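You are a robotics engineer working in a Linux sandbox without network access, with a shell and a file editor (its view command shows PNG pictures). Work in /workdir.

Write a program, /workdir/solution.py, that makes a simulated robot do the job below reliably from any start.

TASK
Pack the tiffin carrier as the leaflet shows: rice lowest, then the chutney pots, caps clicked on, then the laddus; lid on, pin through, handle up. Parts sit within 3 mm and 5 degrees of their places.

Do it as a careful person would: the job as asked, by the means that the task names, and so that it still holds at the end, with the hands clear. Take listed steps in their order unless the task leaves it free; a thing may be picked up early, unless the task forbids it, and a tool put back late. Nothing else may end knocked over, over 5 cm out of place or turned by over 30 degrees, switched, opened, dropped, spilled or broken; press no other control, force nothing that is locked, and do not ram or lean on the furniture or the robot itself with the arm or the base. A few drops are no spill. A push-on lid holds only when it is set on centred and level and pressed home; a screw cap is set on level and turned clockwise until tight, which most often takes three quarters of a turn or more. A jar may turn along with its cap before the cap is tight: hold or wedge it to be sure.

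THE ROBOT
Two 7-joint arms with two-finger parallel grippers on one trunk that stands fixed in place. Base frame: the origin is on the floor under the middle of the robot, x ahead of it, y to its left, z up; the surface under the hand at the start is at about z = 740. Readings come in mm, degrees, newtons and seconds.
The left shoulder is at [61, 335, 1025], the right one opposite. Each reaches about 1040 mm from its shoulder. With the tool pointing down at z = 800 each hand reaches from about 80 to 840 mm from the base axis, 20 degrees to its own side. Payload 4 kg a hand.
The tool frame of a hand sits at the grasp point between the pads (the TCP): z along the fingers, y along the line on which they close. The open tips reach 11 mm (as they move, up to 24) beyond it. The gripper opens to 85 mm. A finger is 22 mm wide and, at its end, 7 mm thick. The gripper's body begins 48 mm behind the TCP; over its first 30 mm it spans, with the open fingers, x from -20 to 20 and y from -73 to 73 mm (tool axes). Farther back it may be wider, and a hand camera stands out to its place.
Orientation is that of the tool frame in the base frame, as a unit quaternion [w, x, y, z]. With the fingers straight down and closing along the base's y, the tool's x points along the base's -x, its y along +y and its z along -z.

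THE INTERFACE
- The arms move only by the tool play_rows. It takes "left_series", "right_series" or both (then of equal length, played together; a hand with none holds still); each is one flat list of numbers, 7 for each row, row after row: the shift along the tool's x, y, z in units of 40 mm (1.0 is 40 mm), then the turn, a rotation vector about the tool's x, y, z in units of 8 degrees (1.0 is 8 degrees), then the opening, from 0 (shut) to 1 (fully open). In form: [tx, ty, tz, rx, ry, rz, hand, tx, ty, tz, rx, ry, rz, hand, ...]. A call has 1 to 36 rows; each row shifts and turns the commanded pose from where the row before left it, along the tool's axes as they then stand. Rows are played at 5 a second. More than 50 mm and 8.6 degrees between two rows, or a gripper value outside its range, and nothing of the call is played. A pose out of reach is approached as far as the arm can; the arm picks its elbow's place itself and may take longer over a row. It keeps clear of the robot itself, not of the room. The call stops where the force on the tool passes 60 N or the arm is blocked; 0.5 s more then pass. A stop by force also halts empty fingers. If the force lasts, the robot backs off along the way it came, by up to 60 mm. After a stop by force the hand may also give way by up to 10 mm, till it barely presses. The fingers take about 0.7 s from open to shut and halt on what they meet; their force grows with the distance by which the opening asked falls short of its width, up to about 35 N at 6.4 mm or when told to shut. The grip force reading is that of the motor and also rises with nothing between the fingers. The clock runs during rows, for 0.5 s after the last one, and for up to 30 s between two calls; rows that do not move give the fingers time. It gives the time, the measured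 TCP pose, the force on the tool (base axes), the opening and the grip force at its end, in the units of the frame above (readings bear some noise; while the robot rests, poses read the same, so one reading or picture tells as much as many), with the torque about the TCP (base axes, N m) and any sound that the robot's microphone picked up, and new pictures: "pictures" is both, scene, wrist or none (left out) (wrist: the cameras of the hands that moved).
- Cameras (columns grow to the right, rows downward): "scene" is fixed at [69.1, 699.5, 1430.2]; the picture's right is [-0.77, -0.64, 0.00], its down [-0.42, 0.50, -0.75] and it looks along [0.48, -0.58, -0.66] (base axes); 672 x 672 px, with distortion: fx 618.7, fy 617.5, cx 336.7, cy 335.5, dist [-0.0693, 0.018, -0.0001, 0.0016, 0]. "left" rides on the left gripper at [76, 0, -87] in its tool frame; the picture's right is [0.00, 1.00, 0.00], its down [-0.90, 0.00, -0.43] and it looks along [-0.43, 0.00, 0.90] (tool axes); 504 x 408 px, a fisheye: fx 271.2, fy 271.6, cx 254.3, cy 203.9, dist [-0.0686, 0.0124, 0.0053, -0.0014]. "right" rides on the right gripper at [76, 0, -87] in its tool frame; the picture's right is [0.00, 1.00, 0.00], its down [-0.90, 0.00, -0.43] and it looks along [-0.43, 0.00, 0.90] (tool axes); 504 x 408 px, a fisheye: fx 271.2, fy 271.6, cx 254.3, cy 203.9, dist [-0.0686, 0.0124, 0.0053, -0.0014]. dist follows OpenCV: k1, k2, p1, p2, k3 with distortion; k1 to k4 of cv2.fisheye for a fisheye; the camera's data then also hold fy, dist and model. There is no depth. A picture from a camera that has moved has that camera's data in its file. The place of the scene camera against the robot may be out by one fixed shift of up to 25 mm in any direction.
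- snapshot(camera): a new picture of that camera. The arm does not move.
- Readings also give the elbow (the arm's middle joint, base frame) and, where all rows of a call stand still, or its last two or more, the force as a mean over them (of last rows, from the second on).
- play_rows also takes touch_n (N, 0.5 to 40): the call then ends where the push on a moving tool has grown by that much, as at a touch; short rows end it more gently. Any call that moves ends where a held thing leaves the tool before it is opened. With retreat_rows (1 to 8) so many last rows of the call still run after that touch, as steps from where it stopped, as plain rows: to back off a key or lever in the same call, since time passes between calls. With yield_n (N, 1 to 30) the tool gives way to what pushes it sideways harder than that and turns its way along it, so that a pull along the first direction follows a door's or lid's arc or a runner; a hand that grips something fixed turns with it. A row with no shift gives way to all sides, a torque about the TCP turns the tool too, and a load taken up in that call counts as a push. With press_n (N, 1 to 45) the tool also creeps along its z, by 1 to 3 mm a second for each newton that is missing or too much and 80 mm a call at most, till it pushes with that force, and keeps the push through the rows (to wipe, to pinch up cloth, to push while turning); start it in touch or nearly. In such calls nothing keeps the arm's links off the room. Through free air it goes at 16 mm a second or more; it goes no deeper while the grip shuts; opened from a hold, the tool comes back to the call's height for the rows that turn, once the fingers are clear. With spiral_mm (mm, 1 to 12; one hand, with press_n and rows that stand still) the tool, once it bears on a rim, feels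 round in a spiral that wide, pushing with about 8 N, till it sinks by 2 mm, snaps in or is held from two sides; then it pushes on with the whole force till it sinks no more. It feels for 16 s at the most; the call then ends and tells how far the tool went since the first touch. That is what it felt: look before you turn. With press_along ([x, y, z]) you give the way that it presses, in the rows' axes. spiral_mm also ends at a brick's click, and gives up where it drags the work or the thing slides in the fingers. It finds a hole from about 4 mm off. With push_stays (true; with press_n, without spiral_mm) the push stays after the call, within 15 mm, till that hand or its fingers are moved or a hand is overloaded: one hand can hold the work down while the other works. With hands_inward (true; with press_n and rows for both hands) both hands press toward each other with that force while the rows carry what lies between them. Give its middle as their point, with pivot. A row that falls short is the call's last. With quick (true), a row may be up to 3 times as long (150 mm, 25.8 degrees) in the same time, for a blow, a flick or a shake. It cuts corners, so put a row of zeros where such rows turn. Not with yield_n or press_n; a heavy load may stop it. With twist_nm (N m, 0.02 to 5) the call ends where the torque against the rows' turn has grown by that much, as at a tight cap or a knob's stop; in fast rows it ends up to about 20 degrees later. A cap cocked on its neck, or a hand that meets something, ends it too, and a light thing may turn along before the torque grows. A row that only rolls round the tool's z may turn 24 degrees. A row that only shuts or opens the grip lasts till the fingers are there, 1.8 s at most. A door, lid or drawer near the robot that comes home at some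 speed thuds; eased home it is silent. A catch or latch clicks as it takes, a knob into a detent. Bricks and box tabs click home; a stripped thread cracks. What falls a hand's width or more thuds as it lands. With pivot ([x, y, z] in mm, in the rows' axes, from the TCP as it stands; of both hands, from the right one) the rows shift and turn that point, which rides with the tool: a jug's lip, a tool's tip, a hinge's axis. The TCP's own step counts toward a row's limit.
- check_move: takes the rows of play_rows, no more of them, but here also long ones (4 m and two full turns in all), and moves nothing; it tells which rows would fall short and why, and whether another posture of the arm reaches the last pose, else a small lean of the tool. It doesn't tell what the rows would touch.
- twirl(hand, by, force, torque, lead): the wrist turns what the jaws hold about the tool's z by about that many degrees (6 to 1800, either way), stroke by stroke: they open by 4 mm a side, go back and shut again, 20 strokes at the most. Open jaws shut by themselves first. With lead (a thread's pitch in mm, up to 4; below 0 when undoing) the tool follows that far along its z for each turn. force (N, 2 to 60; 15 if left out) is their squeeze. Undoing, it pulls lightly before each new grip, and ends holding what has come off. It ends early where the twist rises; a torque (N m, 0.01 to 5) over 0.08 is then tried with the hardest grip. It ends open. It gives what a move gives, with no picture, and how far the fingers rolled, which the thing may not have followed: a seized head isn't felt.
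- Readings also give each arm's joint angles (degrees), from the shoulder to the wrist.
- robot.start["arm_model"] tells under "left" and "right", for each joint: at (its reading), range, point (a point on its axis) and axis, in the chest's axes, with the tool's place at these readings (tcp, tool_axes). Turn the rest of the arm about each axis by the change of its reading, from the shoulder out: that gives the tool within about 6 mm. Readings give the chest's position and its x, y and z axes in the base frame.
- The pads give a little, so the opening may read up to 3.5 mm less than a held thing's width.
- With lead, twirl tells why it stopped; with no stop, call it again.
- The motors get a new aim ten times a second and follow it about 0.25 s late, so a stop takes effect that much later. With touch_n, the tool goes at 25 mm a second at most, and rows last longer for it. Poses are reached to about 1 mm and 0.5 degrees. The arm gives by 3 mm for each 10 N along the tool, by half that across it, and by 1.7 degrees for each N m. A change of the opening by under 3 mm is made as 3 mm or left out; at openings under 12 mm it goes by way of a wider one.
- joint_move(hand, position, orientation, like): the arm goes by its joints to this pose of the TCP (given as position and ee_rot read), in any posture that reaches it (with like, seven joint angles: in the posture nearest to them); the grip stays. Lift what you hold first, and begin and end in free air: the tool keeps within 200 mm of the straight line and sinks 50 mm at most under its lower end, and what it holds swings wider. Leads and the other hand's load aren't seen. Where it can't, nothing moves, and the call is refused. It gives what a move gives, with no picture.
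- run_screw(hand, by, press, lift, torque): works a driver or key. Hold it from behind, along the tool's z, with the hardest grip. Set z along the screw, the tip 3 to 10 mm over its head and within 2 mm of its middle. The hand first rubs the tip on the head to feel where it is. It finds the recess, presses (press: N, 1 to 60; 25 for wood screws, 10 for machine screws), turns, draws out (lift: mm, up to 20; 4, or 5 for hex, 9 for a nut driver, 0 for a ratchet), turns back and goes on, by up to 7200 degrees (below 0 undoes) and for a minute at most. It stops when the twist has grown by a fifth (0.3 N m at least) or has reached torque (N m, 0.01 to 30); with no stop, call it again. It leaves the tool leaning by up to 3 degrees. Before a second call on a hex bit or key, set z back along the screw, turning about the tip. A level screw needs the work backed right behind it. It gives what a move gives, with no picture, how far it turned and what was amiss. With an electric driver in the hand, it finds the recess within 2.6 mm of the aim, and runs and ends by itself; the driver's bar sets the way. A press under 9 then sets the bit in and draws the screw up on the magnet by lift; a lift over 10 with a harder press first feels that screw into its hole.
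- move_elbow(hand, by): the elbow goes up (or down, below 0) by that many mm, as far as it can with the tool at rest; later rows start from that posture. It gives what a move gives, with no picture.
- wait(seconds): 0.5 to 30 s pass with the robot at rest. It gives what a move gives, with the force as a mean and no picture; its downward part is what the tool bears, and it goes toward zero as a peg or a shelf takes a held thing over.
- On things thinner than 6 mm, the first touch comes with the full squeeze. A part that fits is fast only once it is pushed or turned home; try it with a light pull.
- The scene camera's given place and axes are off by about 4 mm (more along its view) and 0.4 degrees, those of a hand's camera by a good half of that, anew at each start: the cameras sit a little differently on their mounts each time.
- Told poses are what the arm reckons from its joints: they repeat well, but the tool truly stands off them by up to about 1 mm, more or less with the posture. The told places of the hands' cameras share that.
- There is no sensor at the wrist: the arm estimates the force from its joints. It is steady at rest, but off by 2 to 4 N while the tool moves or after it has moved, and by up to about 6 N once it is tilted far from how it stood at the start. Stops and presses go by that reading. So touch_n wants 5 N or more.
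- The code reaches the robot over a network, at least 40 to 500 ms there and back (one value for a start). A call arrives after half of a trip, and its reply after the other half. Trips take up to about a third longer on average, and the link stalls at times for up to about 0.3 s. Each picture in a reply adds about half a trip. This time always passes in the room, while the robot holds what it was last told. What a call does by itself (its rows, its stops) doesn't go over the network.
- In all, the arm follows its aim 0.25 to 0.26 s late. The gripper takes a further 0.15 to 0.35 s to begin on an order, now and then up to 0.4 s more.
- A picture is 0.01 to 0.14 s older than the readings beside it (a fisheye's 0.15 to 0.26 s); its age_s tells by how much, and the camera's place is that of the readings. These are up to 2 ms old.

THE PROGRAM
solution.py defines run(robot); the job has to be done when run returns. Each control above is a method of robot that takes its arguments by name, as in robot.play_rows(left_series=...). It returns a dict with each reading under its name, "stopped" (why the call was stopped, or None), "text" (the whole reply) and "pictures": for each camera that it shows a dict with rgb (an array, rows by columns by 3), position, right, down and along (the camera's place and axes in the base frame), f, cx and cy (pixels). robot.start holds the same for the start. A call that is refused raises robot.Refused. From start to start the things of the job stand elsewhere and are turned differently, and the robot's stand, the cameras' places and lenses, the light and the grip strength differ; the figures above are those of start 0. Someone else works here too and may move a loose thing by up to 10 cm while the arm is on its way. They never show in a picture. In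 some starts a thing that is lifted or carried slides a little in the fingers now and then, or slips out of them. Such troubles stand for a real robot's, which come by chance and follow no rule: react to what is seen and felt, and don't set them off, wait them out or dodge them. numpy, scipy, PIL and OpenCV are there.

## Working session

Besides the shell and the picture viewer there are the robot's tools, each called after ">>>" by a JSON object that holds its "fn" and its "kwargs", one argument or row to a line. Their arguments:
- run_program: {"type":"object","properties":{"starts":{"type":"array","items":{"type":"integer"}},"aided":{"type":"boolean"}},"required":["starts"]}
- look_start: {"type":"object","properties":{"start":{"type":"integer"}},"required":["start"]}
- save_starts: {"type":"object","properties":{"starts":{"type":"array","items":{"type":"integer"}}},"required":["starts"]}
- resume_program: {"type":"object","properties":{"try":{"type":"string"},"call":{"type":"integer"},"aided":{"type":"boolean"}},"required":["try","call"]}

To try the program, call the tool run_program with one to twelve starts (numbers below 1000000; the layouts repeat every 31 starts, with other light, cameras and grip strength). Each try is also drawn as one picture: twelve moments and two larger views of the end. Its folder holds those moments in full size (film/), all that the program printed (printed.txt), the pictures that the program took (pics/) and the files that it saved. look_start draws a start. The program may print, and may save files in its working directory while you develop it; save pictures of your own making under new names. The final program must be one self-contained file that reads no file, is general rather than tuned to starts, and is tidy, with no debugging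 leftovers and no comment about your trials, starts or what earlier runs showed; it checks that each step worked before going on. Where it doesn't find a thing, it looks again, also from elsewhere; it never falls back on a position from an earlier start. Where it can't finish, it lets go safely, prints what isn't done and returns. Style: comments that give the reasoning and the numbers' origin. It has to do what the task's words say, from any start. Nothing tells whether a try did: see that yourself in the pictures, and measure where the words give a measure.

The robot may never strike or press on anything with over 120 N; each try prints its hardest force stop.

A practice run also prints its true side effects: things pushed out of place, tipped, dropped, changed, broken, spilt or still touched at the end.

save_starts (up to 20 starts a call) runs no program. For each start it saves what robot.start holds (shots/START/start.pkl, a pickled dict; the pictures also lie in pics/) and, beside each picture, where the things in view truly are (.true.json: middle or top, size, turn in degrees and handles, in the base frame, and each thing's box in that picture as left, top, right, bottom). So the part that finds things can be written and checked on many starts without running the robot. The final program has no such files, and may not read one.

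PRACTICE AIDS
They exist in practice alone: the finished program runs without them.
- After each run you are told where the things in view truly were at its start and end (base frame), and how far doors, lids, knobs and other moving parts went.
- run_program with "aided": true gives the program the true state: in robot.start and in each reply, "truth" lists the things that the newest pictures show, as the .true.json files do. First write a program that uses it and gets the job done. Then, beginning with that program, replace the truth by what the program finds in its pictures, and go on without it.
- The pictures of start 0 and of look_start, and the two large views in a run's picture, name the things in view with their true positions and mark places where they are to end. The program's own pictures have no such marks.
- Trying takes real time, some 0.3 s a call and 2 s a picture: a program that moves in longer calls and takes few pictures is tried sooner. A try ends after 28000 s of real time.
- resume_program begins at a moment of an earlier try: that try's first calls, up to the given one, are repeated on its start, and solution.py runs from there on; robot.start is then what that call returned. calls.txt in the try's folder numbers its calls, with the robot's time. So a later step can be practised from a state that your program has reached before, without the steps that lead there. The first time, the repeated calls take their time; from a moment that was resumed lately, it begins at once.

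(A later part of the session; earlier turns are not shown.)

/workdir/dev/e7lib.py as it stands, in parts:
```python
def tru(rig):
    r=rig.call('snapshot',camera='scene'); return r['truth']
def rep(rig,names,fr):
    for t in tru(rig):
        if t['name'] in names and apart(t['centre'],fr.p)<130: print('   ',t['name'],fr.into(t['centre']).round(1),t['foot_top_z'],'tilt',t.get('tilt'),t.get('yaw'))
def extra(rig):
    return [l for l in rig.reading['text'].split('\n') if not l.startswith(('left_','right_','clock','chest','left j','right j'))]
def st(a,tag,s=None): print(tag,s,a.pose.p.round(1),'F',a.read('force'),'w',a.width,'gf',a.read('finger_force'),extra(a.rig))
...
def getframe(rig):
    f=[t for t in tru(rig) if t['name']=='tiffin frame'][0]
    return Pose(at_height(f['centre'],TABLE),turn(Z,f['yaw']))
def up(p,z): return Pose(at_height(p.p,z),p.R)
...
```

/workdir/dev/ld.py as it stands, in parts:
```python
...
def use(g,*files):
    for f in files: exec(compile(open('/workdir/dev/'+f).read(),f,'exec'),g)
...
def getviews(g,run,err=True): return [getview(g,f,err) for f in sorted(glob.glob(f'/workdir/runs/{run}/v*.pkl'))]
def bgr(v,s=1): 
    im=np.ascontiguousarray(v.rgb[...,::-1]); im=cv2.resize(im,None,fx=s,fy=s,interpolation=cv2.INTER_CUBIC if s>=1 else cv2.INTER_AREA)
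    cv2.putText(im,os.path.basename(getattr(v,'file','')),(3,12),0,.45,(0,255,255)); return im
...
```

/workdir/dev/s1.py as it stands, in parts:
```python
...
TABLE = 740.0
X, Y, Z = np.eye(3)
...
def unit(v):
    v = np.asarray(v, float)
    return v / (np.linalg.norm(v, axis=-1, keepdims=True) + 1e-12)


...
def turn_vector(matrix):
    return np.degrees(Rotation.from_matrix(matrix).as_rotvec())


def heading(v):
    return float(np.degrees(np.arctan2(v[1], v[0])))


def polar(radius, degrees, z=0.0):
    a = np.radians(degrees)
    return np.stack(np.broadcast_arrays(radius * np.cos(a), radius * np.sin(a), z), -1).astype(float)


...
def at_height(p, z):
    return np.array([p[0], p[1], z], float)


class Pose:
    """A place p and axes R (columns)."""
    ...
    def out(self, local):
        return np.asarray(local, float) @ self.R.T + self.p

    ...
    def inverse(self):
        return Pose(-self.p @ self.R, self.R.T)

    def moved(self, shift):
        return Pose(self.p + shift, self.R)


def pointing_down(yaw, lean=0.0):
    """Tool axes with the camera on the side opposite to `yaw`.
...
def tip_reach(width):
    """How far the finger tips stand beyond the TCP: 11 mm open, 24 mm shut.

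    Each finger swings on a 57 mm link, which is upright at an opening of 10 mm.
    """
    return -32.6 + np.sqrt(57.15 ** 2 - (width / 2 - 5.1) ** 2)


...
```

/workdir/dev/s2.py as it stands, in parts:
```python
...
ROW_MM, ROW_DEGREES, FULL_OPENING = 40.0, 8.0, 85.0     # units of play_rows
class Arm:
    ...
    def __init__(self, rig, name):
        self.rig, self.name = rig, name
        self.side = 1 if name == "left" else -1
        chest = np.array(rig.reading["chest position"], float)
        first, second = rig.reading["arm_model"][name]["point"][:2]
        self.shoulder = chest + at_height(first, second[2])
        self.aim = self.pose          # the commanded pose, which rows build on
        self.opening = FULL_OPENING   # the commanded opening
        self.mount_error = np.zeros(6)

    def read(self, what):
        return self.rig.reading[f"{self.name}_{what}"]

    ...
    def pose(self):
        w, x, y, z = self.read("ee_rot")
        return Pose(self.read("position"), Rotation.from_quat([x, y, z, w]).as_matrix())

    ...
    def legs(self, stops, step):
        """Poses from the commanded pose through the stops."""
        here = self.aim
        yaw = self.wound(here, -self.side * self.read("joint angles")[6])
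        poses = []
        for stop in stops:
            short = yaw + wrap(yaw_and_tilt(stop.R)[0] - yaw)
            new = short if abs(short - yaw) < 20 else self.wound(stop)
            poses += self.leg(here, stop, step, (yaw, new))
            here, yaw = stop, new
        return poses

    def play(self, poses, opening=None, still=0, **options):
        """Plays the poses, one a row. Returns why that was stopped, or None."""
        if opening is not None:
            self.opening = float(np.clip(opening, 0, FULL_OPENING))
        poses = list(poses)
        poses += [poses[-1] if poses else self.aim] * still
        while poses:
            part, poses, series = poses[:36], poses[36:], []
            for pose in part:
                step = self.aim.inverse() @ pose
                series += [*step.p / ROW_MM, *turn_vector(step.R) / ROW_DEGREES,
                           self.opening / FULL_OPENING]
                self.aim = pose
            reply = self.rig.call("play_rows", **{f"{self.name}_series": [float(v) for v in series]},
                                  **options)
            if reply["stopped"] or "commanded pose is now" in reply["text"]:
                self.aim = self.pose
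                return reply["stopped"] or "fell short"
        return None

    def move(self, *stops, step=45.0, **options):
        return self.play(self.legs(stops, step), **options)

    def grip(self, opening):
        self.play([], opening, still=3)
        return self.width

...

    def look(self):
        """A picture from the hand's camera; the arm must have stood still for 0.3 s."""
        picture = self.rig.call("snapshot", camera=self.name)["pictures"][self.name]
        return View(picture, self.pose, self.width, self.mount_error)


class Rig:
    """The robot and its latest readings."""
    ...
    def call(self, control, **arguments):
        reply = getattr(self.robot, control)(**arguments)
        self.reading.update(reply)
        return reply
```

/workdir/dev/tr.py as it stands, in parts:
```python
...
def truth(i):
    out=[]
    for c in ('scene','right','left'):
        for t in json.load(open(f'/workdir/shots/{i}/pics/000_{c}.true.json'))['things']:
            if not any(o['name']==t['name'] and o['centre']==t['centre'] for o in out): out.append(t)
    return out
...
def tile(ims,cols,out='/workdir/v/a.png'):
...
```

```bash
cd /workdir; cat dev/dbg.py dev/ld.py dev/tr.py dev/e7lib.py dev/e8.py dev/plan1.py dev/mk2.sh
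```

```text
import pickle
_call=Rig.call
_N=[0]
def _logged(self,control,**a):
    r=_call(self,control,**a); _N[0]+=1
    with open('log.txt','a') as f:
        f.write(f"#{_N[0]} {control} { {k:(v if not k.endswith('series') else len(v)//7) for k,v in a.items()} }\n{r['text']}\n")
    return r
Rig.call=_logged
_look=Arm.look
def _l(self):
    v=_look(self); v.tag=_N[0]
    p=dict(self.rig.reading['pictures'][self.name])
    pickle.dump(dict(pic=p,p=v.tool.p,R=v.tool.R,w=v.width,err=self.mount_error,hand=self.name,truth=self.rig.reading.get('truth')),open(f'v{_N[0]:03d}.pkl','wb'))
    return v
Arm.look=_l

_init=Rig.__init__
def _i(self,robot):
    if 'arm_model' not in robot.start: robot.start['arm_model']={h:{'point':[[60,330*k,-128],[60,330*k,0]]} for h,k in(('left',1),('right',-1))}
    _init(self,robot)
Rig.__init__=_i
import sys,glob,pickle,os; sys.path.insert(0,'/workdir/dev')
from tr import *
def use(g,*files):
    for f in files: exec(compile(open('/workdir/dev/'+f).read(),f,'exec'),g)
def getview(g,f,err=True):
    d=pickle.load(open(f,'rb')); v=g['View'](d['pic'],g['Pose'](d['p'],d['R']),d['w'],d['err'] if err else None); v.hand=d['hand']; v.truth=d.get('truth'); v.file=f; return v
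def getviews(g,run,err=True): return [getview(g,f,err) for f in sorted(glob.glob(f'/workdir/runs/{run}/v*.pkl'))]
def bgr(v,s=1): 
    im=np.ascontiguousarray(v.rgb[...,::-1]); im=cv2.resize(im,None,fx=s,fy=s,interpolation=cv2.INTER_CUBIC if s>=1 else cv2.INTER_AREA)
    cv2.putText(im,os.path.basename(getattr(v,'file','')),(3,12),0,.45,(0,255,255)); return im
def dots(im,v,P,s=1,col=(0,0,255),r=0):
    for x,y in (v.project(P).reshape(-1,2)+.5)*s-.5:
        if abs(x)<5000 and abs(y)<5000: cv2.circle(im,(int(round(x)),int(round(y))),r,col,-1)
import json,pickle,glob
def truth(i):
    out=[]
    for c in ('scene','right','left'):
        for t in json.load(open(f'/workdir/shots/{i}/pics/000_{c}.true.json'))['things']:
            if not any(o['name']==t['name'] and o['centre']==t['centre'] for o in out): out.append(t)
    return out
def start(i): return pickle.load(open(f'/workdir/shots/{i}/start.pkl','rb'))
import numpy as np
def tri(cs,uvs):
    A=0;b=0
    for c,u in zip(cs,uvs):
        d=c.rays(u); M=np.eye(3)-np.outer(d,d); A=A+M; b=b+M@c.pos
    return np.linalg.solve(A,b)
def load(f): return pickle.load(open(f,'rb'))
import cv2
def plane(c,o,eu,ev,ur,vr,s=6,grid=10,gam=0.8):
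    U,V=np.meshgrid(ur[0]+np.arange(int((ur[1]-ur[0])*s))/s,vr[1]-np.arange(int((vr[1]-vr[0])*s))/s)
    m=c.project(np.array(o,float)+U[...,None]*np.array(eu,float)+V[...,None]*np.array(ev,float)).astype(np.float32)
    im=cv2.remap(c.rgb,m[...,0],m[...,1],cv2.INTER_CUBIC); im=np.ascontiguousarray((255*(im/255.)**gam).astype(np.uint8)[...,::-1])
    us=[u for u in range(-1000,1100,grid) if ur[0]<=u<ur[1]]; vs=[v for v in range(-1000,1100,grid) if vr[0]<v<=vr[1]]
    for u in us:
        for v in vs: cv2.circle(im,(int((u-ur[0])*s),int((vr[1]-v)*s)),1,(0,255,255),-1)
        cv2.putText(im,str(u),(int((u-ur[0])*s)-8,10),0,.35,(0,255,255))
    for v in vs: cv2.putText(im,str(v),(0,int((vr[1]-v)*s)+3),0,.35,(0,255,255))
    return im
def tile(ims,cols,out='/workdir/v/a.png'):
    rows=[ims[i:i+cols] for i in range(0,len(ims),cols)]
    W=np.zeros((sum(max(i.shape[0] for i in r) for r in rows),max(sum(i.shape[1] for i in r) for r in rows),3),np.uint8); y=0
    for r in rows:
        x=0
        for i in r: W[y:y+i.shape[0],x:x+i.shape[1]]=i; x+=i.shape[1]
        y+=max(i.shape[0] for i in r)
    cv2.imwrite(out,W)
def tru(rig):
    r=rig.call('snapshot',camera='scene'); return r['truth']
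def rep(rig,names,fr):
    for t in tru(rig):
        if t['name'] in names and apart(t['centre'],fr.p)<130: print('   ',t['name'],fr.into(t['centre']).round(1),t['foot_top_z'],'tilt',t.get('tilt'),t.get('yaw'))
def extra(rig):
    return [l for l in rig.reading['text'].split('\n') if not l.startswith(('left_','right_','clock','chest','left j','right j'))]
def st(a,tag,s=None): print(tag,s,a.pose.p.round(1),'F',a.read('force'),'w',a.width,'gf',a.read('finger_force'),extra(a.rig))
def home(rig):
    for a in rig.arms:
        up=Pose(at_height(a.shoulder+polar(380,a.posture(a.pose)['bearing']),1130),a.pose.R)
        a.move(Pose(at_height(a.pose.p,max(1060,a.pose.p[2])),a.pose.R),up)
        b=a.side*35
        a.straighten(Pose(at_height(a.shoulder+polar(400,b),1130),pointing_down(b+180-a.side*90))); a.park=a.aim
def getframe(rig):
    f=[t for t in tru(rig) if t['name']=='tiffin frame'][0]
    return Pose(at_height(f['centre'],TABLE),turn(Z,f['yaw']))
def up(p,z): return Pose(at_height(p.p,z),p.R)
def tier(rig,a,c,fr,foot):
    b=heading(a.shoulder-c)
    g=Pose(at_height(c,TABLE+55-26+24)+polar(68.3,b),pointing_down(b+90))
    a.move(up(a.aim,1020),up(g,1020),up(g,880),opening=26,still=2); a.look()
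    s=a.move(g,touch_n=8); st(a,'down',s); a.grip(0); st(a,'grip'); a.look()
    a.move(up(g,900),step=20,still=3); st(a,'lift'); a.look()
    fy=heading(fr.R[:,0])
    t=Pose(fr.out([0,-68.3,foot+53]),pointing_down(fy))
    a.move(up(g,1010),up(t,1010),step=30,still=2); a.look()
    for t_ in tru(rig):
        if 'tier' in t_['name'] and t_['centre'][2]>900: print('in hand',fr.into(t_['centre']).round(1),t_['tilt'],t_['foot_top_z']); off=flat(np.array(t_['centre'])-getframe(rig).p)
    t=t.moved(-off)
    a.move(t.moved(Z*15),step=15,still=2); a.look()
    s=a.move(t.moved(-Z*6),step=2,touch_n=6); st(a,'set',s); rep(rig,('rice tier','tiffin tier','tiffin frame'),fr)
    a.grip(18); a.move(up(t,1010),still=2); a.look(); rep(rig,('rice tier','tiffin tier','tiffin frame'),fr)
def held(p,R,w,dz): 
    """tool pose with tip centre at p+dz"""
    return Pose(np.array(p,float)+Z*dz-R[:,2]*tip_reach(w),R)
def small(rig,a,c,fr,ang,r,w,wopen,ztip,floor,lean,pickyaw,grip=0,kind='pot'):
    R=pointing_down(pickyaw,lean); g=held(at_height(c,TABLE),R,w,ztip)
    a.move(up(a.aim,1000),up(g,1000),g.moved(Z*70),opening=wopen,still=2); a.look()
    s=a.move(g,touch_n=8); st(a,'down',s); a.look(); a.grip(grip); st(a,'grip')
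    a.move(g.moved(Z*60),step=20,still=3); st(a,'lift'); a.look()
    fy=heading(fr.R[:,0]); t=held(fr.out(polar(r,ang,floor)),pointing_down(fy+ang+180,lean),w,ztip)
    dirn=unit(Z-fr.R@polar(0.2 if ang!=90 else 0.1,ang))
    hi=t.moved(dirn*(1010-t.p[2])/dirn[2])
    a.move(up(g,1010),hi,step=35,still=2); a.look()
    a.move(t.moved(dirn*45),step=15,still=2); a.look(); st(a,'hover')
    return t,dirn,hi
def run(robot):
    rig=Rig(robot); a=rig.right; T=tru(rig)
    fr=getframe(rig); names=('chutney pot','blue pot cap','tiffin frame')
    for c,ang in (([447,-38],90),([567,-329],210),([524,-451],330)):
        t,dirn,hi=small(rig,a,c,fr,ang,36.5,46,64,15,54.2,-15,200 if ang==90 else 110,grip=42)
        a.move(t.moved(dirn*8),step=10); s=a.move(t.moved(dirn*8-Z*12),step=1.5,touch_n=5); st(a,'set',s); print('tip z',(a.pose.out([0,0,tip_reach(46)]))[2]-TABLE-15)
        a.grip(51); a.move(a.aim.moved(Z*20),hi,step=20,still=2); a.look()
    rep(rig,names,fr)
import sys; sys.path.insert(0,'dev')
from s1 import *
def frame_pts(rim):
    P=[]
    for sx in(-1,1):
        for y in (-11,-5,0,5,11):
            for x in (71.5,74.5): P+= [(sx*x,y,z) for z in np.arange(rim,207.1,3)]
    a=np.radians(np.arange(0,180.1,2)); H=[(78.5*np.cos(t),18.5+78.5*np.sin(t)) for t in a]+[(s*78.5,y) for s in(-1,1) for y in range(0,18,3)]
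    H=np.array(H); r=np.where(abs(H[:,0])<25,5.7,2.5)
    HP=np.c_[H[:,0],H[:,1]*np.cos(np.radians(10)),200-H[:,1]*np.sin(np.radians(10))]
    W=np.vstack([polar(68,np.arange(0,360,3),z) for z in np.arange(rim,rim-46,-5)])
    return np.vstack([P,HP,W]),np.r_[np.zeros(len(P)),r,np.zeros(len(W))]
def clear(pose,w,pts,rad,dirn,L=170):
    return min((hand_distance(pose.moved(dirn*s).into(pts),w)-rad).min() for s in np.arange(0,L,5))
if __name__=='__main__':
  for name,r,angs,w,ztip,rim in(('pot',36.5,(90,210),52,55+14,109),('cap',36.5,(90,210),58,55+24,109),('laddu',40,(45,225),45,106+12,160)):
    pts,rad=frame_pts(rim)
    for a in angs:
        res=[]
        for dy in (-30,-20,-10,0,10,20,30,150,160,170,180,190,200,210):
            for lean in (-25,-15,-8,0,8,15,25):
                R=pointing_down(a+dy,lean); p=polar(r,a,ztip)-R[:,2]*tip_reach(w)
                inward=-polar(1,a)
                c=max((clear(Pose(p,R),w,pts,rad,unit(Z+inward*k)),k) for k in (0,.1,.2))
                res.append((round(c[0],1),dy,lean,c[1]))
        print(name,a,sorted(res)[::-1][:7],'| lean0',sorted(x for x in res if x[2]==0)[::-1][:4])
#!/bin/bash
cd /workdir/dev; cat "$@" > /workdir/solution.py
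```

View /workdir/start0/pics/000_scene.png

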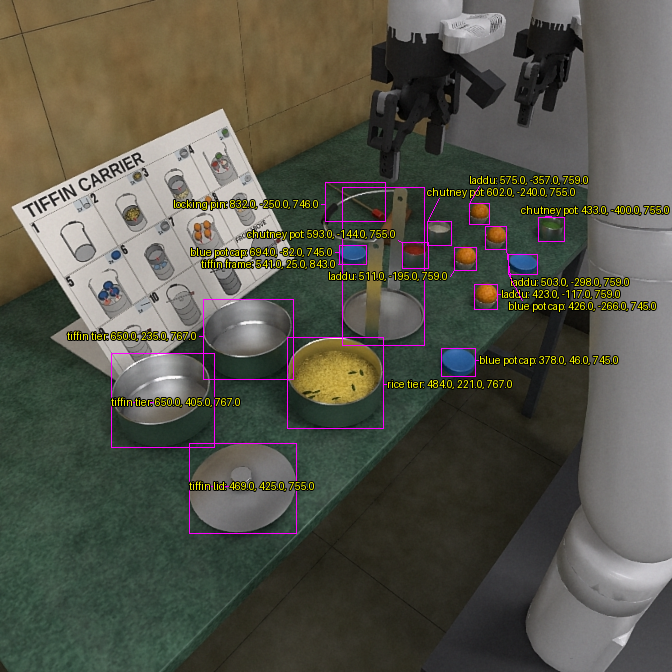

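```bash
cd /workdir; ls runs/011_start1 runs/011_start1/*/ | head -80; tail -5 runs/011_start1/calls.txt; python -c "
import sys; sys.path.insert(0,'dev')
from tr import *
for t in truth(1): print(t)
"
```

```text
runs/011_start1:
calls.txt
film
film.png
log.txt
pics
printed.txt
solution.py
v004.pkl
v006.pkl
v009.pkl
v011.pkl
v013.pkl
v018.pkl
v020.pkl
v022.pkl
v025.pkl
v027.pkl
v029.pkl
v034.pkl
v036.pkl
v038.pkl
v041.pkl
v043.pkl
v045.pkl
v050.pkl

runs/011_start1/film/:
00_0s.png
01_20s.png
02_39s.png
03_54s.png
04_67s.png
05_82s.png
06_88s.png
07_106s.png
08_122s.png
09_137s.png
10_170s.png
11_174s.png

runs/011_start1/pics/:
058_scene.json
058_scene.png
059_scene.json
059_scene.png
062_right.json
062_right.png
064_right.json
064_right.png
068_right.json
068_right.png
071_right.json
071_right.png
073_right.json
073_right.png
079_right.json
079_right.png
082_right.json
082_right.png
084_right.json
084_right.png
088_right.json
088_right.png
091_right.json
091_right.png
093_right.json
093_right.png
099_right.json
099_right.png
102_right.json
102_right.png
104_right.json
104_right.png
107_right.json
107_right.png
110_right.json
110_right.png
112_right.json
112_right.png
92 168.8 s play_rows
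93 170.4 s play_rows
94 173.8 s play_rows
95 173.8 s snapshot
96 173.9 s snapshot
{'name': 'tiffin frame', 'centre': [573.0, -39.0, 843.0], 'size': [149.0, 142.0, 207.0], 'yaw': -93.0, 'tilt': 0, 'foot_top_z': [740.0, 947.0], 'box': [353, 242, 417, 352]}
{'name': 'rice tier', 'centre': [515.0, 140.0, 767.0], 'size': [138.0, 138.0, 55.0], 'yaw': 180.0, 'tilt': 0, 'foot_top_z': [740.0, 795.0], 'box': [338, 345, 408, 405]}
{'name': 'tiffin tier', 'centre': [769.0, 151.0, 767.0], 'size': [138.0, 138.0, 55.0], 'yaw': -77.0, 'tilt': 0, 'foot_top_z': [740.0, 795.0], 'box': [230, 316, 295, 372]}
{'name': 'tiffin tier', 'centre': [704.0, 408.0, 767.0], 'size': [138.0, 138.0, 55.0], 'yaw': -95.0, 'tilt': 0, 'foot_top_z': [740.0, 795.0], 'box': [180, 386, 256, 454]}
{'name': 'chutney pot', 'centre': [447.0, -38.0, 755.0], 'size': [46.0, 46.0, 30.0], 'yaw': -170.0, 'tilt': 0, 'foot_top_z': [740.0, 770.0], 'box': [427, 335, 449, 357]}
{'name': 'chutney pot', 'centre': [567.0, -329.0, 755.0], 'size': [46.0, 46.0, 30.0], 'yaw': 81.0, 'tilt': 0, 'foot_top_z': [740.0, 770.0], 'box': [429, 265, 448, 284]}
{'name': 'chutney pot', 'centre': [524.0, -451.0, 755.0], 'size': [46.0, 46.0, 30.0], 'yaw': 95.0, 'tilt': 0, 'foot_top_z': [740.0, 770.0], 'box': [463, 249, 482, 267]}
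{'name': 'laddu', 'centre': [725.0, -98.0, 759.0], 'size': [41.0, 39.0, 39.0], 'yaw': 90.0, 'tilt': 0, 'foot_top_z': [740.0, 779.0], 'box': [328, 291, 347, 309]}
{'name': 'laddu', 'centre': [670.0, -533.0, 759.0], 'size': [41.0, 39.0, 39.0], 'yaw': -157.0, 'tilt': 0, 'foot_top_z': [740.0, 779.0]}
{'name': 'laddu', 'centre': [523.0, -168.0, 759.0], 'size': [41.0, 39.0, 39.0], 'yaw': -15.0, 'tilt': 0, 'foot_top_z': [740.0, 779.0], 'box': [420, 299, 437, 318]}
{'name': 'laddu', 'centre': [740.0, -433.0, 759.0], 'size': [41.0, 39.0, 39.0], 'yaw': -172.0, 'tilt': 0, 'foot_top_z': [740.0, 779.0], 'box': [385, 233, 400, 250]}
{'name': 'tiffin lid', 'centre': [502.0, 398.0, 755.0], 'size': [138.0, 138.0, 30.0], 'yaw': -149.0, 'tilt': 0, 'foot_top_z': [740.0, 770.0], 'box': [277, 436, 353, 488]}
{'name': 'locking pin', 'centre': [747.0, -317.0, 746.0], 'size': [208.0, 17.0, 17.0], 'yaw': 42.0, 'tilt': 95, 'foot_top_z': [734.0, 758.0], 'box': [330, 259, 399, 270]}
{'name': 'blue pot cap', 'centre': [608.0, -172.0, 745.0], 'size': [53.0, 53.0, 11.0], 'yaw': -42.0, 'tilt': 0, 'foot_top_z': [740.0, 751.0], 'box': [385, 295, 407, 311]}
{'name': 'blue pot cap', 'centre': [510.0, -249.0, 745.0], 'size': [53.0, 53.0, 11.0], 'yaw': -107.0, 'tilt': 0, 'foot_top_z': [740.0, 751.0], 'box': [436, 291, 458, 306]}
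{'name': 'blue pot cap', 'centre': [427.0, -416.0, 745.0], 'size': [53.0, 53.0, 11.0], 'yaw': 75.0, 'tilt': 0, 'foot_top_z': [740.0, 751.0], 'box': [492, 270, 515, 284]}
```

```bash
cd /workdir; python - <<'E'
import sys; sys.path.insert(0,'dev')
from ld import *
use(globals(),'s1.py','s3.py')
V=getviews(globals(),'011_start1')
tile([bgr(v) for v in V[6:12]+V[15:18]],3)
E
```

```text
(no output)
```

View /workdir/v/a.png

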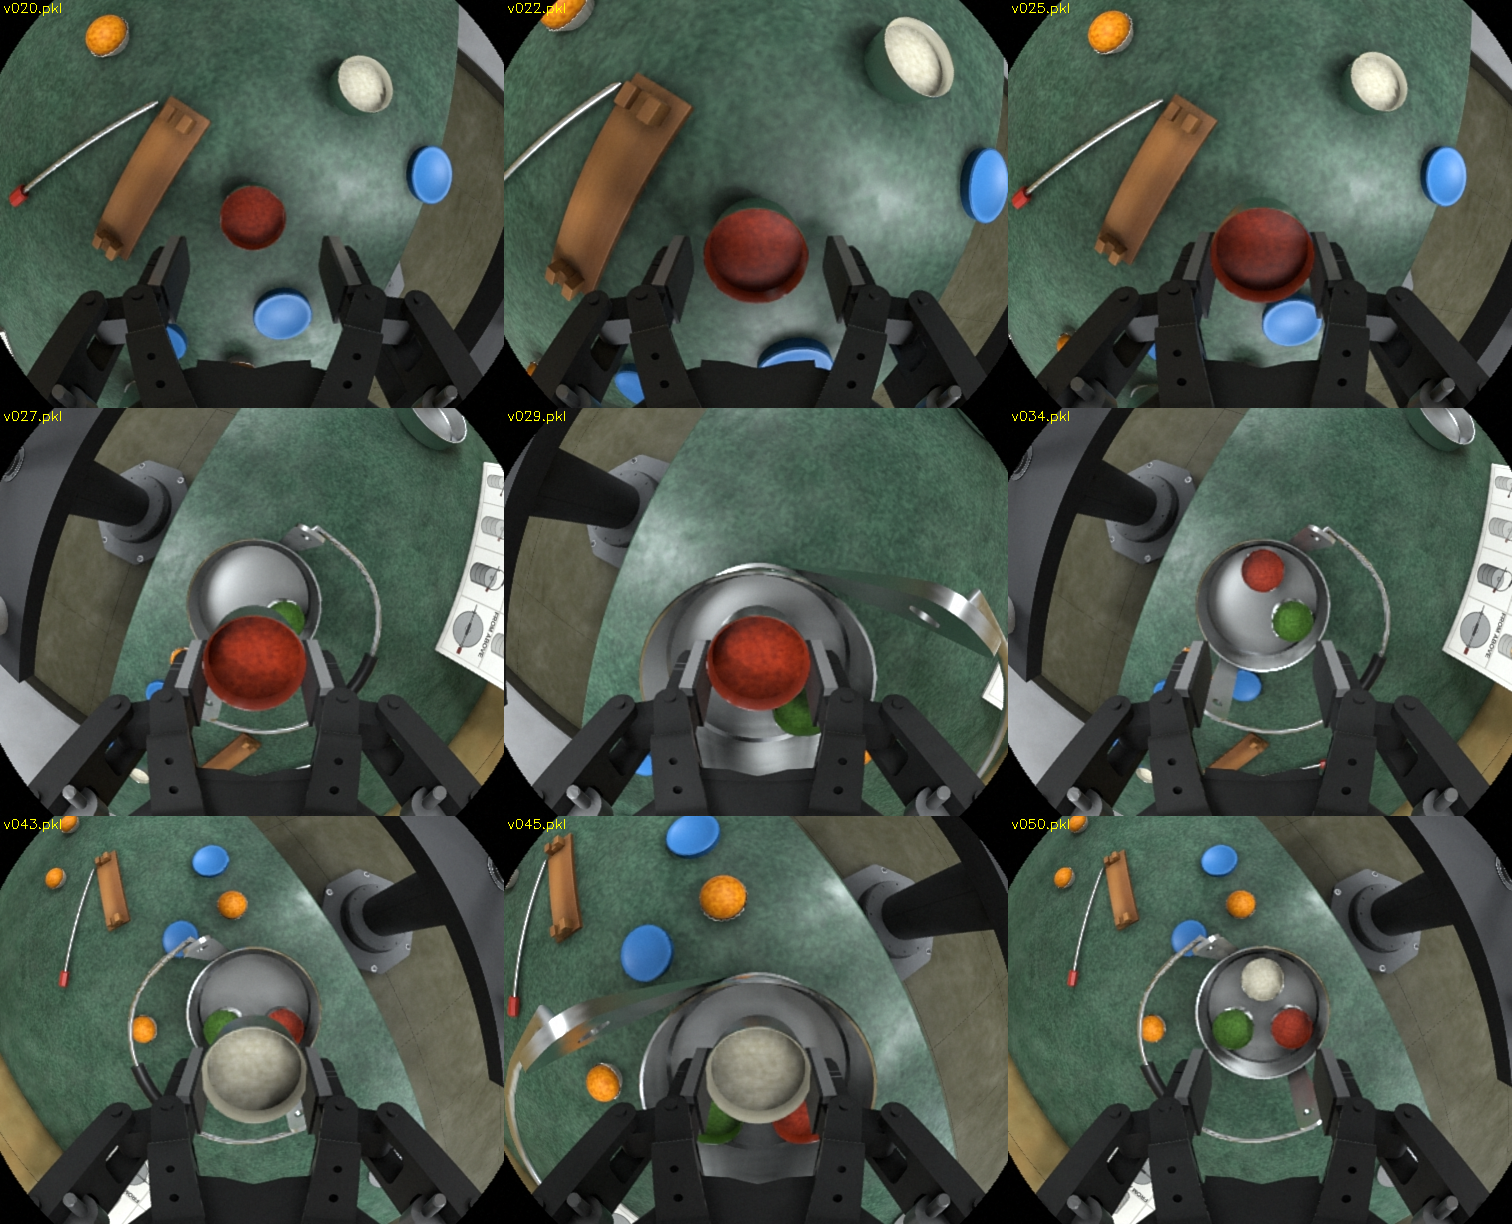

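```bash
cd /workdir; cat > dev/e9.py <<'E'
def held(p,R,w,dz): 
    return Pose(np.array(p,float)+Z*dz-R[:,2]*tip_reach(w),R)
def run(robot):
    rig=Rig(robot); a=rig.right; T=tru(rig)
    fr=getframe(rig); names=('chutney pot','blue pot cap')
    for c,ang,pot,mode in (([608,-172],90,(0.1,37.1),0),([510,-249],210,(-31.1,-18.7),1),([427,-416],330,(31,-17.4),2)):
        w=52; ztip=4.5; lean=-15
        R=pointing_down(110,lean); g=held(at_height(c,TABLE),R,w,ztip)
        a.move(up(a.aim,1000),up(g,1000),g.moved(Z*70),opening=72,still=2); a.look()
        s=a.move(g,touch_n=8); st(a,'down',s); a.look(); a.grip([0,48,0][mode]); st(a,'grip')
        a.move(g.moved(Z*60),step=20,still=3); st(a,'lift'); a.look()
        fy=heading(fr.R[:,0]); t=held(fr.out([*pot,59+30]),pointing_down(fy+ang+180,lean),w,ztip)
        dirn=unit(Z-fr.R@polar(0.2 if ang!=90 else 0.1,ang))
        hi=t.moved(dirn*(1010-t.p[2])/dirn[2])
        a.move(up(g,1010),hi,step=35,still=2); a.look()
        a.move(t.moved(dirn*6),step=15,still=2); a.look(); st(a,'hover')
        zt=lambda: print('cap bottom',(a.pose.out([0,0,tip_reach(w)]))[2]-TABLE-ztip)
        s=a.move(t.moved(dirn*6-Z*22),step=1.5,touch_n=5); st(a,'set',s); zt(); a.look()
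        if mode<2:
            for n in (10,20,30,45):
                s=a.play([],still=8,press_n=n,press_along=[float(v) for v in -Z@a.aim.R]); st(a,f'press{n}',s); zt(); a.aim=a.pose
                if 'click' in rig.reading['text']: break
        else:
            s=a.move(a.aim.moved(-Z*25),step=1.5,touch_n=40); st(a,'push',s); zt()
        a.look()
        a.grip(58); a.move(a.aim.moved(Z*20),hi,step=20,still=2); a.look()
    rep(rig,names,fr)
E
dev/mk2.sh s1.py s2.py s3.py dbg.py e7lib.py e9.py
```

```text
(no output)
```

>>> {"fn": "resume_program", "kwargs": {
  "try": "011_start1",
  "call": 96,
  "aided": true
}}

```text
start 1: the program ran to its end; ended at 283 s after 63 calls; force stops 0; side effects: none; picture: runs/012_start1/film.png
truly, at the start (base frame, mm): tiffin frame middle [573.0, -39.0, 843.0], turned -93.0 degrees; rice tier middle [515.0, 140.0, 767.0], turned 180.0 degrees; tiffin tier middle [769.0, 151.0, 767.0], turned -77.0 degrees; tiffin tier middle [704.0, 408.0, 767.0], turned -95.0 degrees; chutney pot middle [447.0, -38.0, 755.0], turned -170.0 degrees; chutney pot middle [567.0, -329.0, 755.0], turned 81.0 degrees; chutney pot middle [524.0, -451.0, 755.0], turned 95.0 degrees; laddu middle [725.0, -98.0, 759.0], turned 90.0 degrees; laddu middle [670.0, -533.0, 759.0], turned -157.0 degrees; laddu middle [523.0, -168.0, 759.0], turned -15.0 degrees; laddu middle [740.0, -433.0, 759.0], turned -172.0 degrees; tiffin lid middle [502.0, 398.0, 755.0], turned -149.0 degrees; locking pin middle [747.0, -317.0, 746.0], turned 42.0 degrees; blue pot cap middle [608.0, -172.0, 745.0], turned -42.0 degrees; blue pot cap middle [510.0, -249.0, 745.0], turned -107.0 degrees; blue pot cap middle [427.0, -416.0, 745.0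], turned 75.0 degrees
truly, at the end (base frame, mm): tiffin frame middle [558.0, -39.0, 843.0], turned -101.0 degrees; rice tier middle [559.0, -39.0, 771.0], turned -178.0 degrees; tiffin tier middle [560.0, -38.0, 821.0], turned -82.0 degrees; tiffin tier middle [704.0, 408.0, 767.0], turned -95.0 degrees; chutney pot middle [599.0, -41.0, 814.0], turned 165.0 degrees; chutney pot middle [555.0, -16.0, 814.0], turned -107.0 degrees; chutney pot middle [539.0, -69.0, 814.0], turned 25.0 degrees; laddu middle [725.0, -98.0, 759.0], turned 90.0 degrees; laddu middle [670.0, -533.0, 759.0], turned -157.0 degrees; laddu middle [523.0, -168.0, 759.0], turned -15.0 degrees; laddu middle [740.0, -433.0, 759.0], turned -172.0 degrees; tiffin lid middle [502.0, 398.0, 755.0], turned -149.0 degrees; locking pin middle [747.0, -317.0, 746.0], turned 42.0 degrees; blue pot cap middle [608.0, -172.0, 745.0], turned -42.0 degrees; blue pot cap middle [552.0, 7.0, 823.0], turned 57.0 degrees; blue pot cap middle [563.0, -66.0, 823.0], turned 33.0 degrees
line, as far along as the tool got"]
grip None [ 499.7 -246.6  763.8] F [-0.4, 2.1, 9.7] w 52.8 gf 18.8 []
lift None [ 507.9 -244.6  823.7] F [-0.9, 1.2, -0.8] w 52.8 gf 18.7 []
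hover None [560.1 -13.  856.8] F [0.0, 1.2, 0.1] w 52.4 gf 18.4 ['taken']
set stopped in row 8 (right hand): the force on the tool changed by as much as was asked; the commanded pose now lies on the row's line, as far along as the tool got [560.1 -12.8 852.2] F [0.4, 1.8, 0.3] w 52.4 gf 19.0 ["stopped in row 8 (right hand): the force on the tool changed by as much as was asked; the commanded pose now lies on the row's line, as far along as the tool got"]
cap bottom 87.78468084183896
press10 None [560.3 -12.2 851.4] F [-0.9, 1.6, 10.4] w 52.8 gf 17.8 []
cap bottom 87.00495658816328
press20 None [560.6 -12.  850.4] F [-1.6, 0.8, 19.2] w 52.8 gf 19.3 []
cap bottom 85.98350634419216
press30 None [561.3 -11.6 850.3] F [-2.4, 0.1, 29.6] w 52.8 gf 19.3 []
cap bottom 85.87852409701873
press45 None [562.7 -11.  849.6] F [-4.5, -2.1, 44.4] w 52.8 gf 20.1 []
cap bottom 85.17721919394637
down stopped in row 2 (right hand): the force on the tool changed by as much as was asked; the commanded pose now lies on the row's line, as far along as the tool got [ 423.4 -412.7  757.4] F [-1.5, 1.3, 3.1] w 72.0 gf 0.2 ["stopped in row 2 (right hand): the force on the tool changed by as much as was asked; the commanded pose now lies on the row's line, as far along as the tool got"]
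grip None [ 428.1 -410.6  761.8] F [4.0, 5.5, 8.0] w 52.4 gf 33.8 []
lift None [ 424.8 -410.2  823.8] F [-0.5, 1.2, -1.1] w 52.4 gf 33.5 []
hover None [556.7 -63.1 858.1] F [-0.3, 1.3, -0.1] w 52.4 gf 33.3 ['taken']
set stopped in row 8 (right hand): the force on the tool changed by as much as was asked; the commanded pose now lies on the row's line, as far along as the tool got [557.3 -62.8 851.1] F [-0.7, 0.8, 2.5] w 52.4 gf 33.7 ["stopped in row 8 (right hand): the force on the tool changed by as much as was asked; the commanded pose now lies on the row's line, as far along as the tool got"]
cap bottom 86.72586403724347
push None [558.5 -61.8 849.5] F [-8.2, -3.9, 37.2] w 52.4 gf 33.8 []
cap bottom 85.0934302896485
    chutney pot [ 0.6 26.1 74. ] [799.0, 829.0] tilt 0 165.0
    chutney pot [-22.  -19.2  74. ] [799.0, 829.0] tilt 0 -107.0
    chutney pot [ 31.7 -32.4  74. ] [799.0, 829.0] tilt 0 25.0
    blue pot cap [-44.8 -23.4  83. ] [790.0, 856.0] tilt 53 57.0
    blue pot cap [27.5 -8.6 83. ] [794.0, 852.0] tilt 51 33.0
```

```bash
cd /workdir; head -c 3500 runs/012_start1/printed.txt | cut -c1-260; python - <<'E'
import sys; sys.path.insert(0,'dev')
from ld import *
use(globals(),'s1.py','s3.py')
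V=getviews(globals(),'012_start1')
print(len(V))
tile([bgr(v,.75) for v in V[0:16]],4)
E
```

```text
down stopped in row 1 (right hand): the force on the tool changed by as much as was asked; the commanded pose now lies on the row's line, as far along as the tool got [ 610.  -159.   860.8] F [0.4, 0.5, -2.6] w 72.0 gf 0.1 ["stopped in row 1 (right hand): the 
grip None [ 610.9 -158.9  863.7] F [-0.6, 1.5, 0.3] w 0.0 gf 27.0 []
lift None [ 609.2 -165.4  842.5] F [-3.3, 0.9, 22.0] w 0.0 gf 27.8 []
hover None [606.4 -41.4 867.4] F [-3.5, -2.8, 8.9] w 0.0 gf 24.3 ['taken']
set stopped in row 9 (right hand): the force on the tool changed by as much as was asked; the commanded pose now lies on the row's line, as far along as the tool got [605.2 -41.1 853.1] F [-1.0, -0.4, 1.2] w 0.0 gf 27.7 ["stopped in row 9 (right hand): the for
cap bottom 88.81765112335597
press10 None [607.1 -40.5 850.8] F [-1.4, -1.0, 10.2] w 0.0 gf 27.9 []
cap bottom 86.57498332224543
press20 None [608.4 -40.3 848.7] F [-3.0, -3.3, 19.9] w 0.0 gf 23.4 []
cap bottom 84.54843980976091
press30 None [610.4 -39.1 848.8] F [-4.0, -6.0, 30.6] w 0.0 gf 24.3 []
cap bottom 84.71377980738487
press45 None [612.7 -38.7 848.7] F [-4.5, -4.5, 45.1] w 0.0 gf 23.5 []
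cap bottom 84.64024861235828
down stopped in row 3 (right hand): the force on the tool changed by as much as was asked; the commanded pose now lies on the row's line, as far along as the tool got [ 497.5 -247.8  759.3] F [-2.2, -1.2, 1.4] w 72.4 gf 0.2 ["stopped in row 3 (right hand): the
grip None [ 499.7 -246.6  763.8] F [-0.4, 2.1, 9.7] w 52.8 gf 18.8 []
lift None [ 507.9 -244.6  823.7] F [-0.9, 1.2, -0.8] w 52.8 gf 18.7 []
hover None [560.1 -13.  856.8] F [0.0, 1.2, 0.1] w 52.4 gf 18.4 ['taken']
set stopped in row 8 (right hand): the force on the tool changed by as much as was asked; the commanded pose now lies on the row's line, as far along as the tool got [560.1 -12.8 852.2] F [0.4, 1.8, 0.3] w 52.4 gf 19.0 ["stopped in row 8 (right hand): the forc
cap bottom 87.78468084183896
press10 None [560.3 -12.2 851.4] F [-0.9, 1.6, 10.4] w 52.8 gf 17.8 []
cap bottom 87.00495658816328
press20 None [560.6 -12.  850.4] F [-1.6, 0.8, 19.2] w 52.8 gf 19.3 []
cap bottom 85.98350634419216
press30 None [561.3 -11.6 850.3] F [-2.4, 0.1, 29.6] w 52.8 gf 19.3 []
cap bottom 85.87852409701873
press45 None [562.7 -11.  849.6] F [-4.5, -2.1, 44.4] w 52.8 gf 20.1 []
cap bottom 85.17721919394637
down stopped in row 2 (right hand): the force on the tool changed by as much as was asked; the commanded pose now lies on the row's line, as far along as the tool got [ 423.4 -412.7  757.4] F [-1.5, 1.3, 3.1] w 72.0 gf 0.2 ["stopped in row 2 (right hand): the 
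grip None [ 428.1 -410.6  761.8] F [4.0, 5.5, 8.0] w 52.4 gf 33.8 []
lift None [ 424.8 -410.2  823.8] F [-0.5, 1.2, -1.1] w 52.4 gf 33.5 []
hover None [556.7 -63.1 858.1] F [-0.3, 1.3, -0.1] w 52.4 gf 33.3 ['taken']
set stopped in row 8 (right hand): the force on the tool 
24
```

View /workdir/v/a.png

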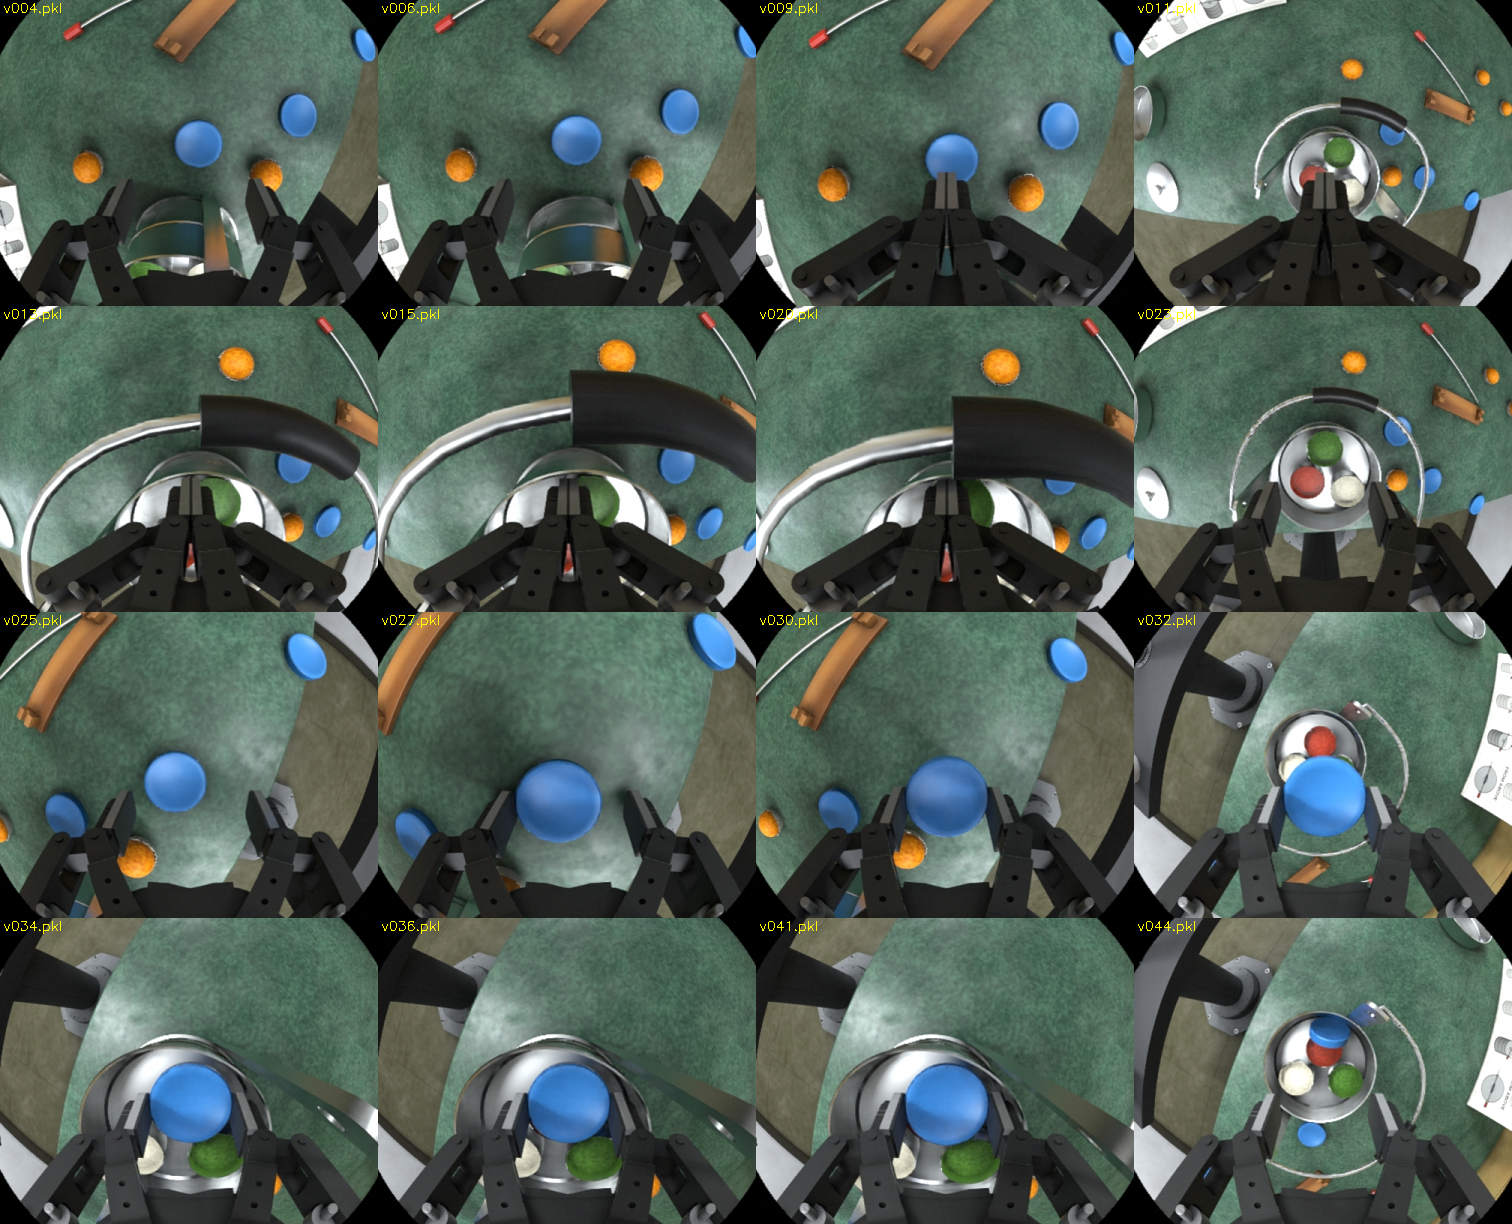

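```bash
cd /workdir; grep -n -A14 "press_n': 20" runs/012_start1/log.txt | sed -n 17,34p | cut -c1-300
python - <<'E'
import re
s=open('dev/s2.py').read()
s=s.replace('''        self.aim = self.pose          # the commanded pose, which rows build on
''','')
s=s.replace('''        """Poses from the commanded pose through the stops."""
        here = self.aim''','''        """Poses from where the tool is through the stops."""
        here = self.pose''')
old=s[s.index('    def play(self'):s.index('    def move(self')]
new='''    def play(self, poses, opening=None, still=0, **options):
        """Plays the poses, one a row. Returns why that was stopped, or None.

        Rows are counted from the measured pose, which takes out the arm's sag.
        """
        if opening is not None:
            self.opening = float(np.clip(opening, 0, FULL_OPENING))
        poses = list(poses)
        poses += [poses[-1] if poses else self.pose] * still
        while poses:
            part, poses, series = poses[:36], poses[36:], []
            for before, pose in zip([self.pose] + part, part):
                step = before.inverse() @ pose
                series += [*step.p / ROW_MM, *turn_vector(step.R) / ROW_DEGREES,
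                           self.opening / FULL_OPENING]
            reply = self.rig.call("play_rows", **{f"{self.name}_series": [float(v) for v in series]},
                                  **options)
            if reply["stopped"] or "commanded pose is now" in reply["text"]:
                return reply["stopped"] or "fell short"
        return None

'''
s=s.replace(old,new).replace('''        self.aim = self.pose

    def look''','''
    def look''')
open('dev/s2.py','w').write(s)
s=open('dev/e7lib.py').read().replace('a.aim','a.pose'); s=s.replace("print(tag,s,","print(tag,s and s[:22],").replace("extra(a.rig))","[e[:90] for e in extra(a.rig) if not e.startswith(('stopped in','taken'))])"); open('dev/e7lib.py','w').write(s)
s=open('dev/e9.py').read().replace('; a.aim=a.pose','').replace('a.aim','a.pose').replace('pointing_down(110,lean)','pointing_down(-75 if ang!=330 else 110,lean)').replace("a.grip(58); a.move(a.pose.moved(Z*20),hi,step=20,still=2)","a.move(a.pose.moved(Z*6),step=4); st(a,'ease'); a.grip(58); st(a,'open'); a.move(a.pose.moved(Z*20),step=10); a.move(hi,step=20,still=2)"); open('dev/e9.py','w').write(s)
E
grep -n aim dev/s2.py; dev/mk2.sh s1.py s2.py s3.py dbg.py e7lib.py e9.py
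```

```text
512:#38 play_rows {'right_series': 8, 'press_n': 20, 'press_along': [-0.257789835500122, 0.005073846880264424, 0.9661876923200043]}
513-clock: 237.1
514-left_position: [388.7, 564.9, 1129.5]
515-left_ee_rot: [0.001, 0.887, -0.461, 0.0]
516-left_force: [-1.2, -0.6, -2.1]
517-left_mean force: [-1.22, -0.62, -2.04]
518-left_torque: [0.02, -0.02, 0.09]
519-left_grip_width: 17.9
520-left_finger_force: 0.1
521-left_joint angles: [-66.6, 17.0, -43.9, 75.9, 11.6, 91.8, 79.2]
522-left_elbow: [101.0, 442.1, 1427.9]
523-right_position: [560.6, -12.0, 850.4]
524-right_ee_rot: [-0.112, 0.521, 0.844, 0.062]
525-right_force: [-1.6, 0.8, 19.2]
526-right_mean force: [-2.13, 0.67, 18.24]
```

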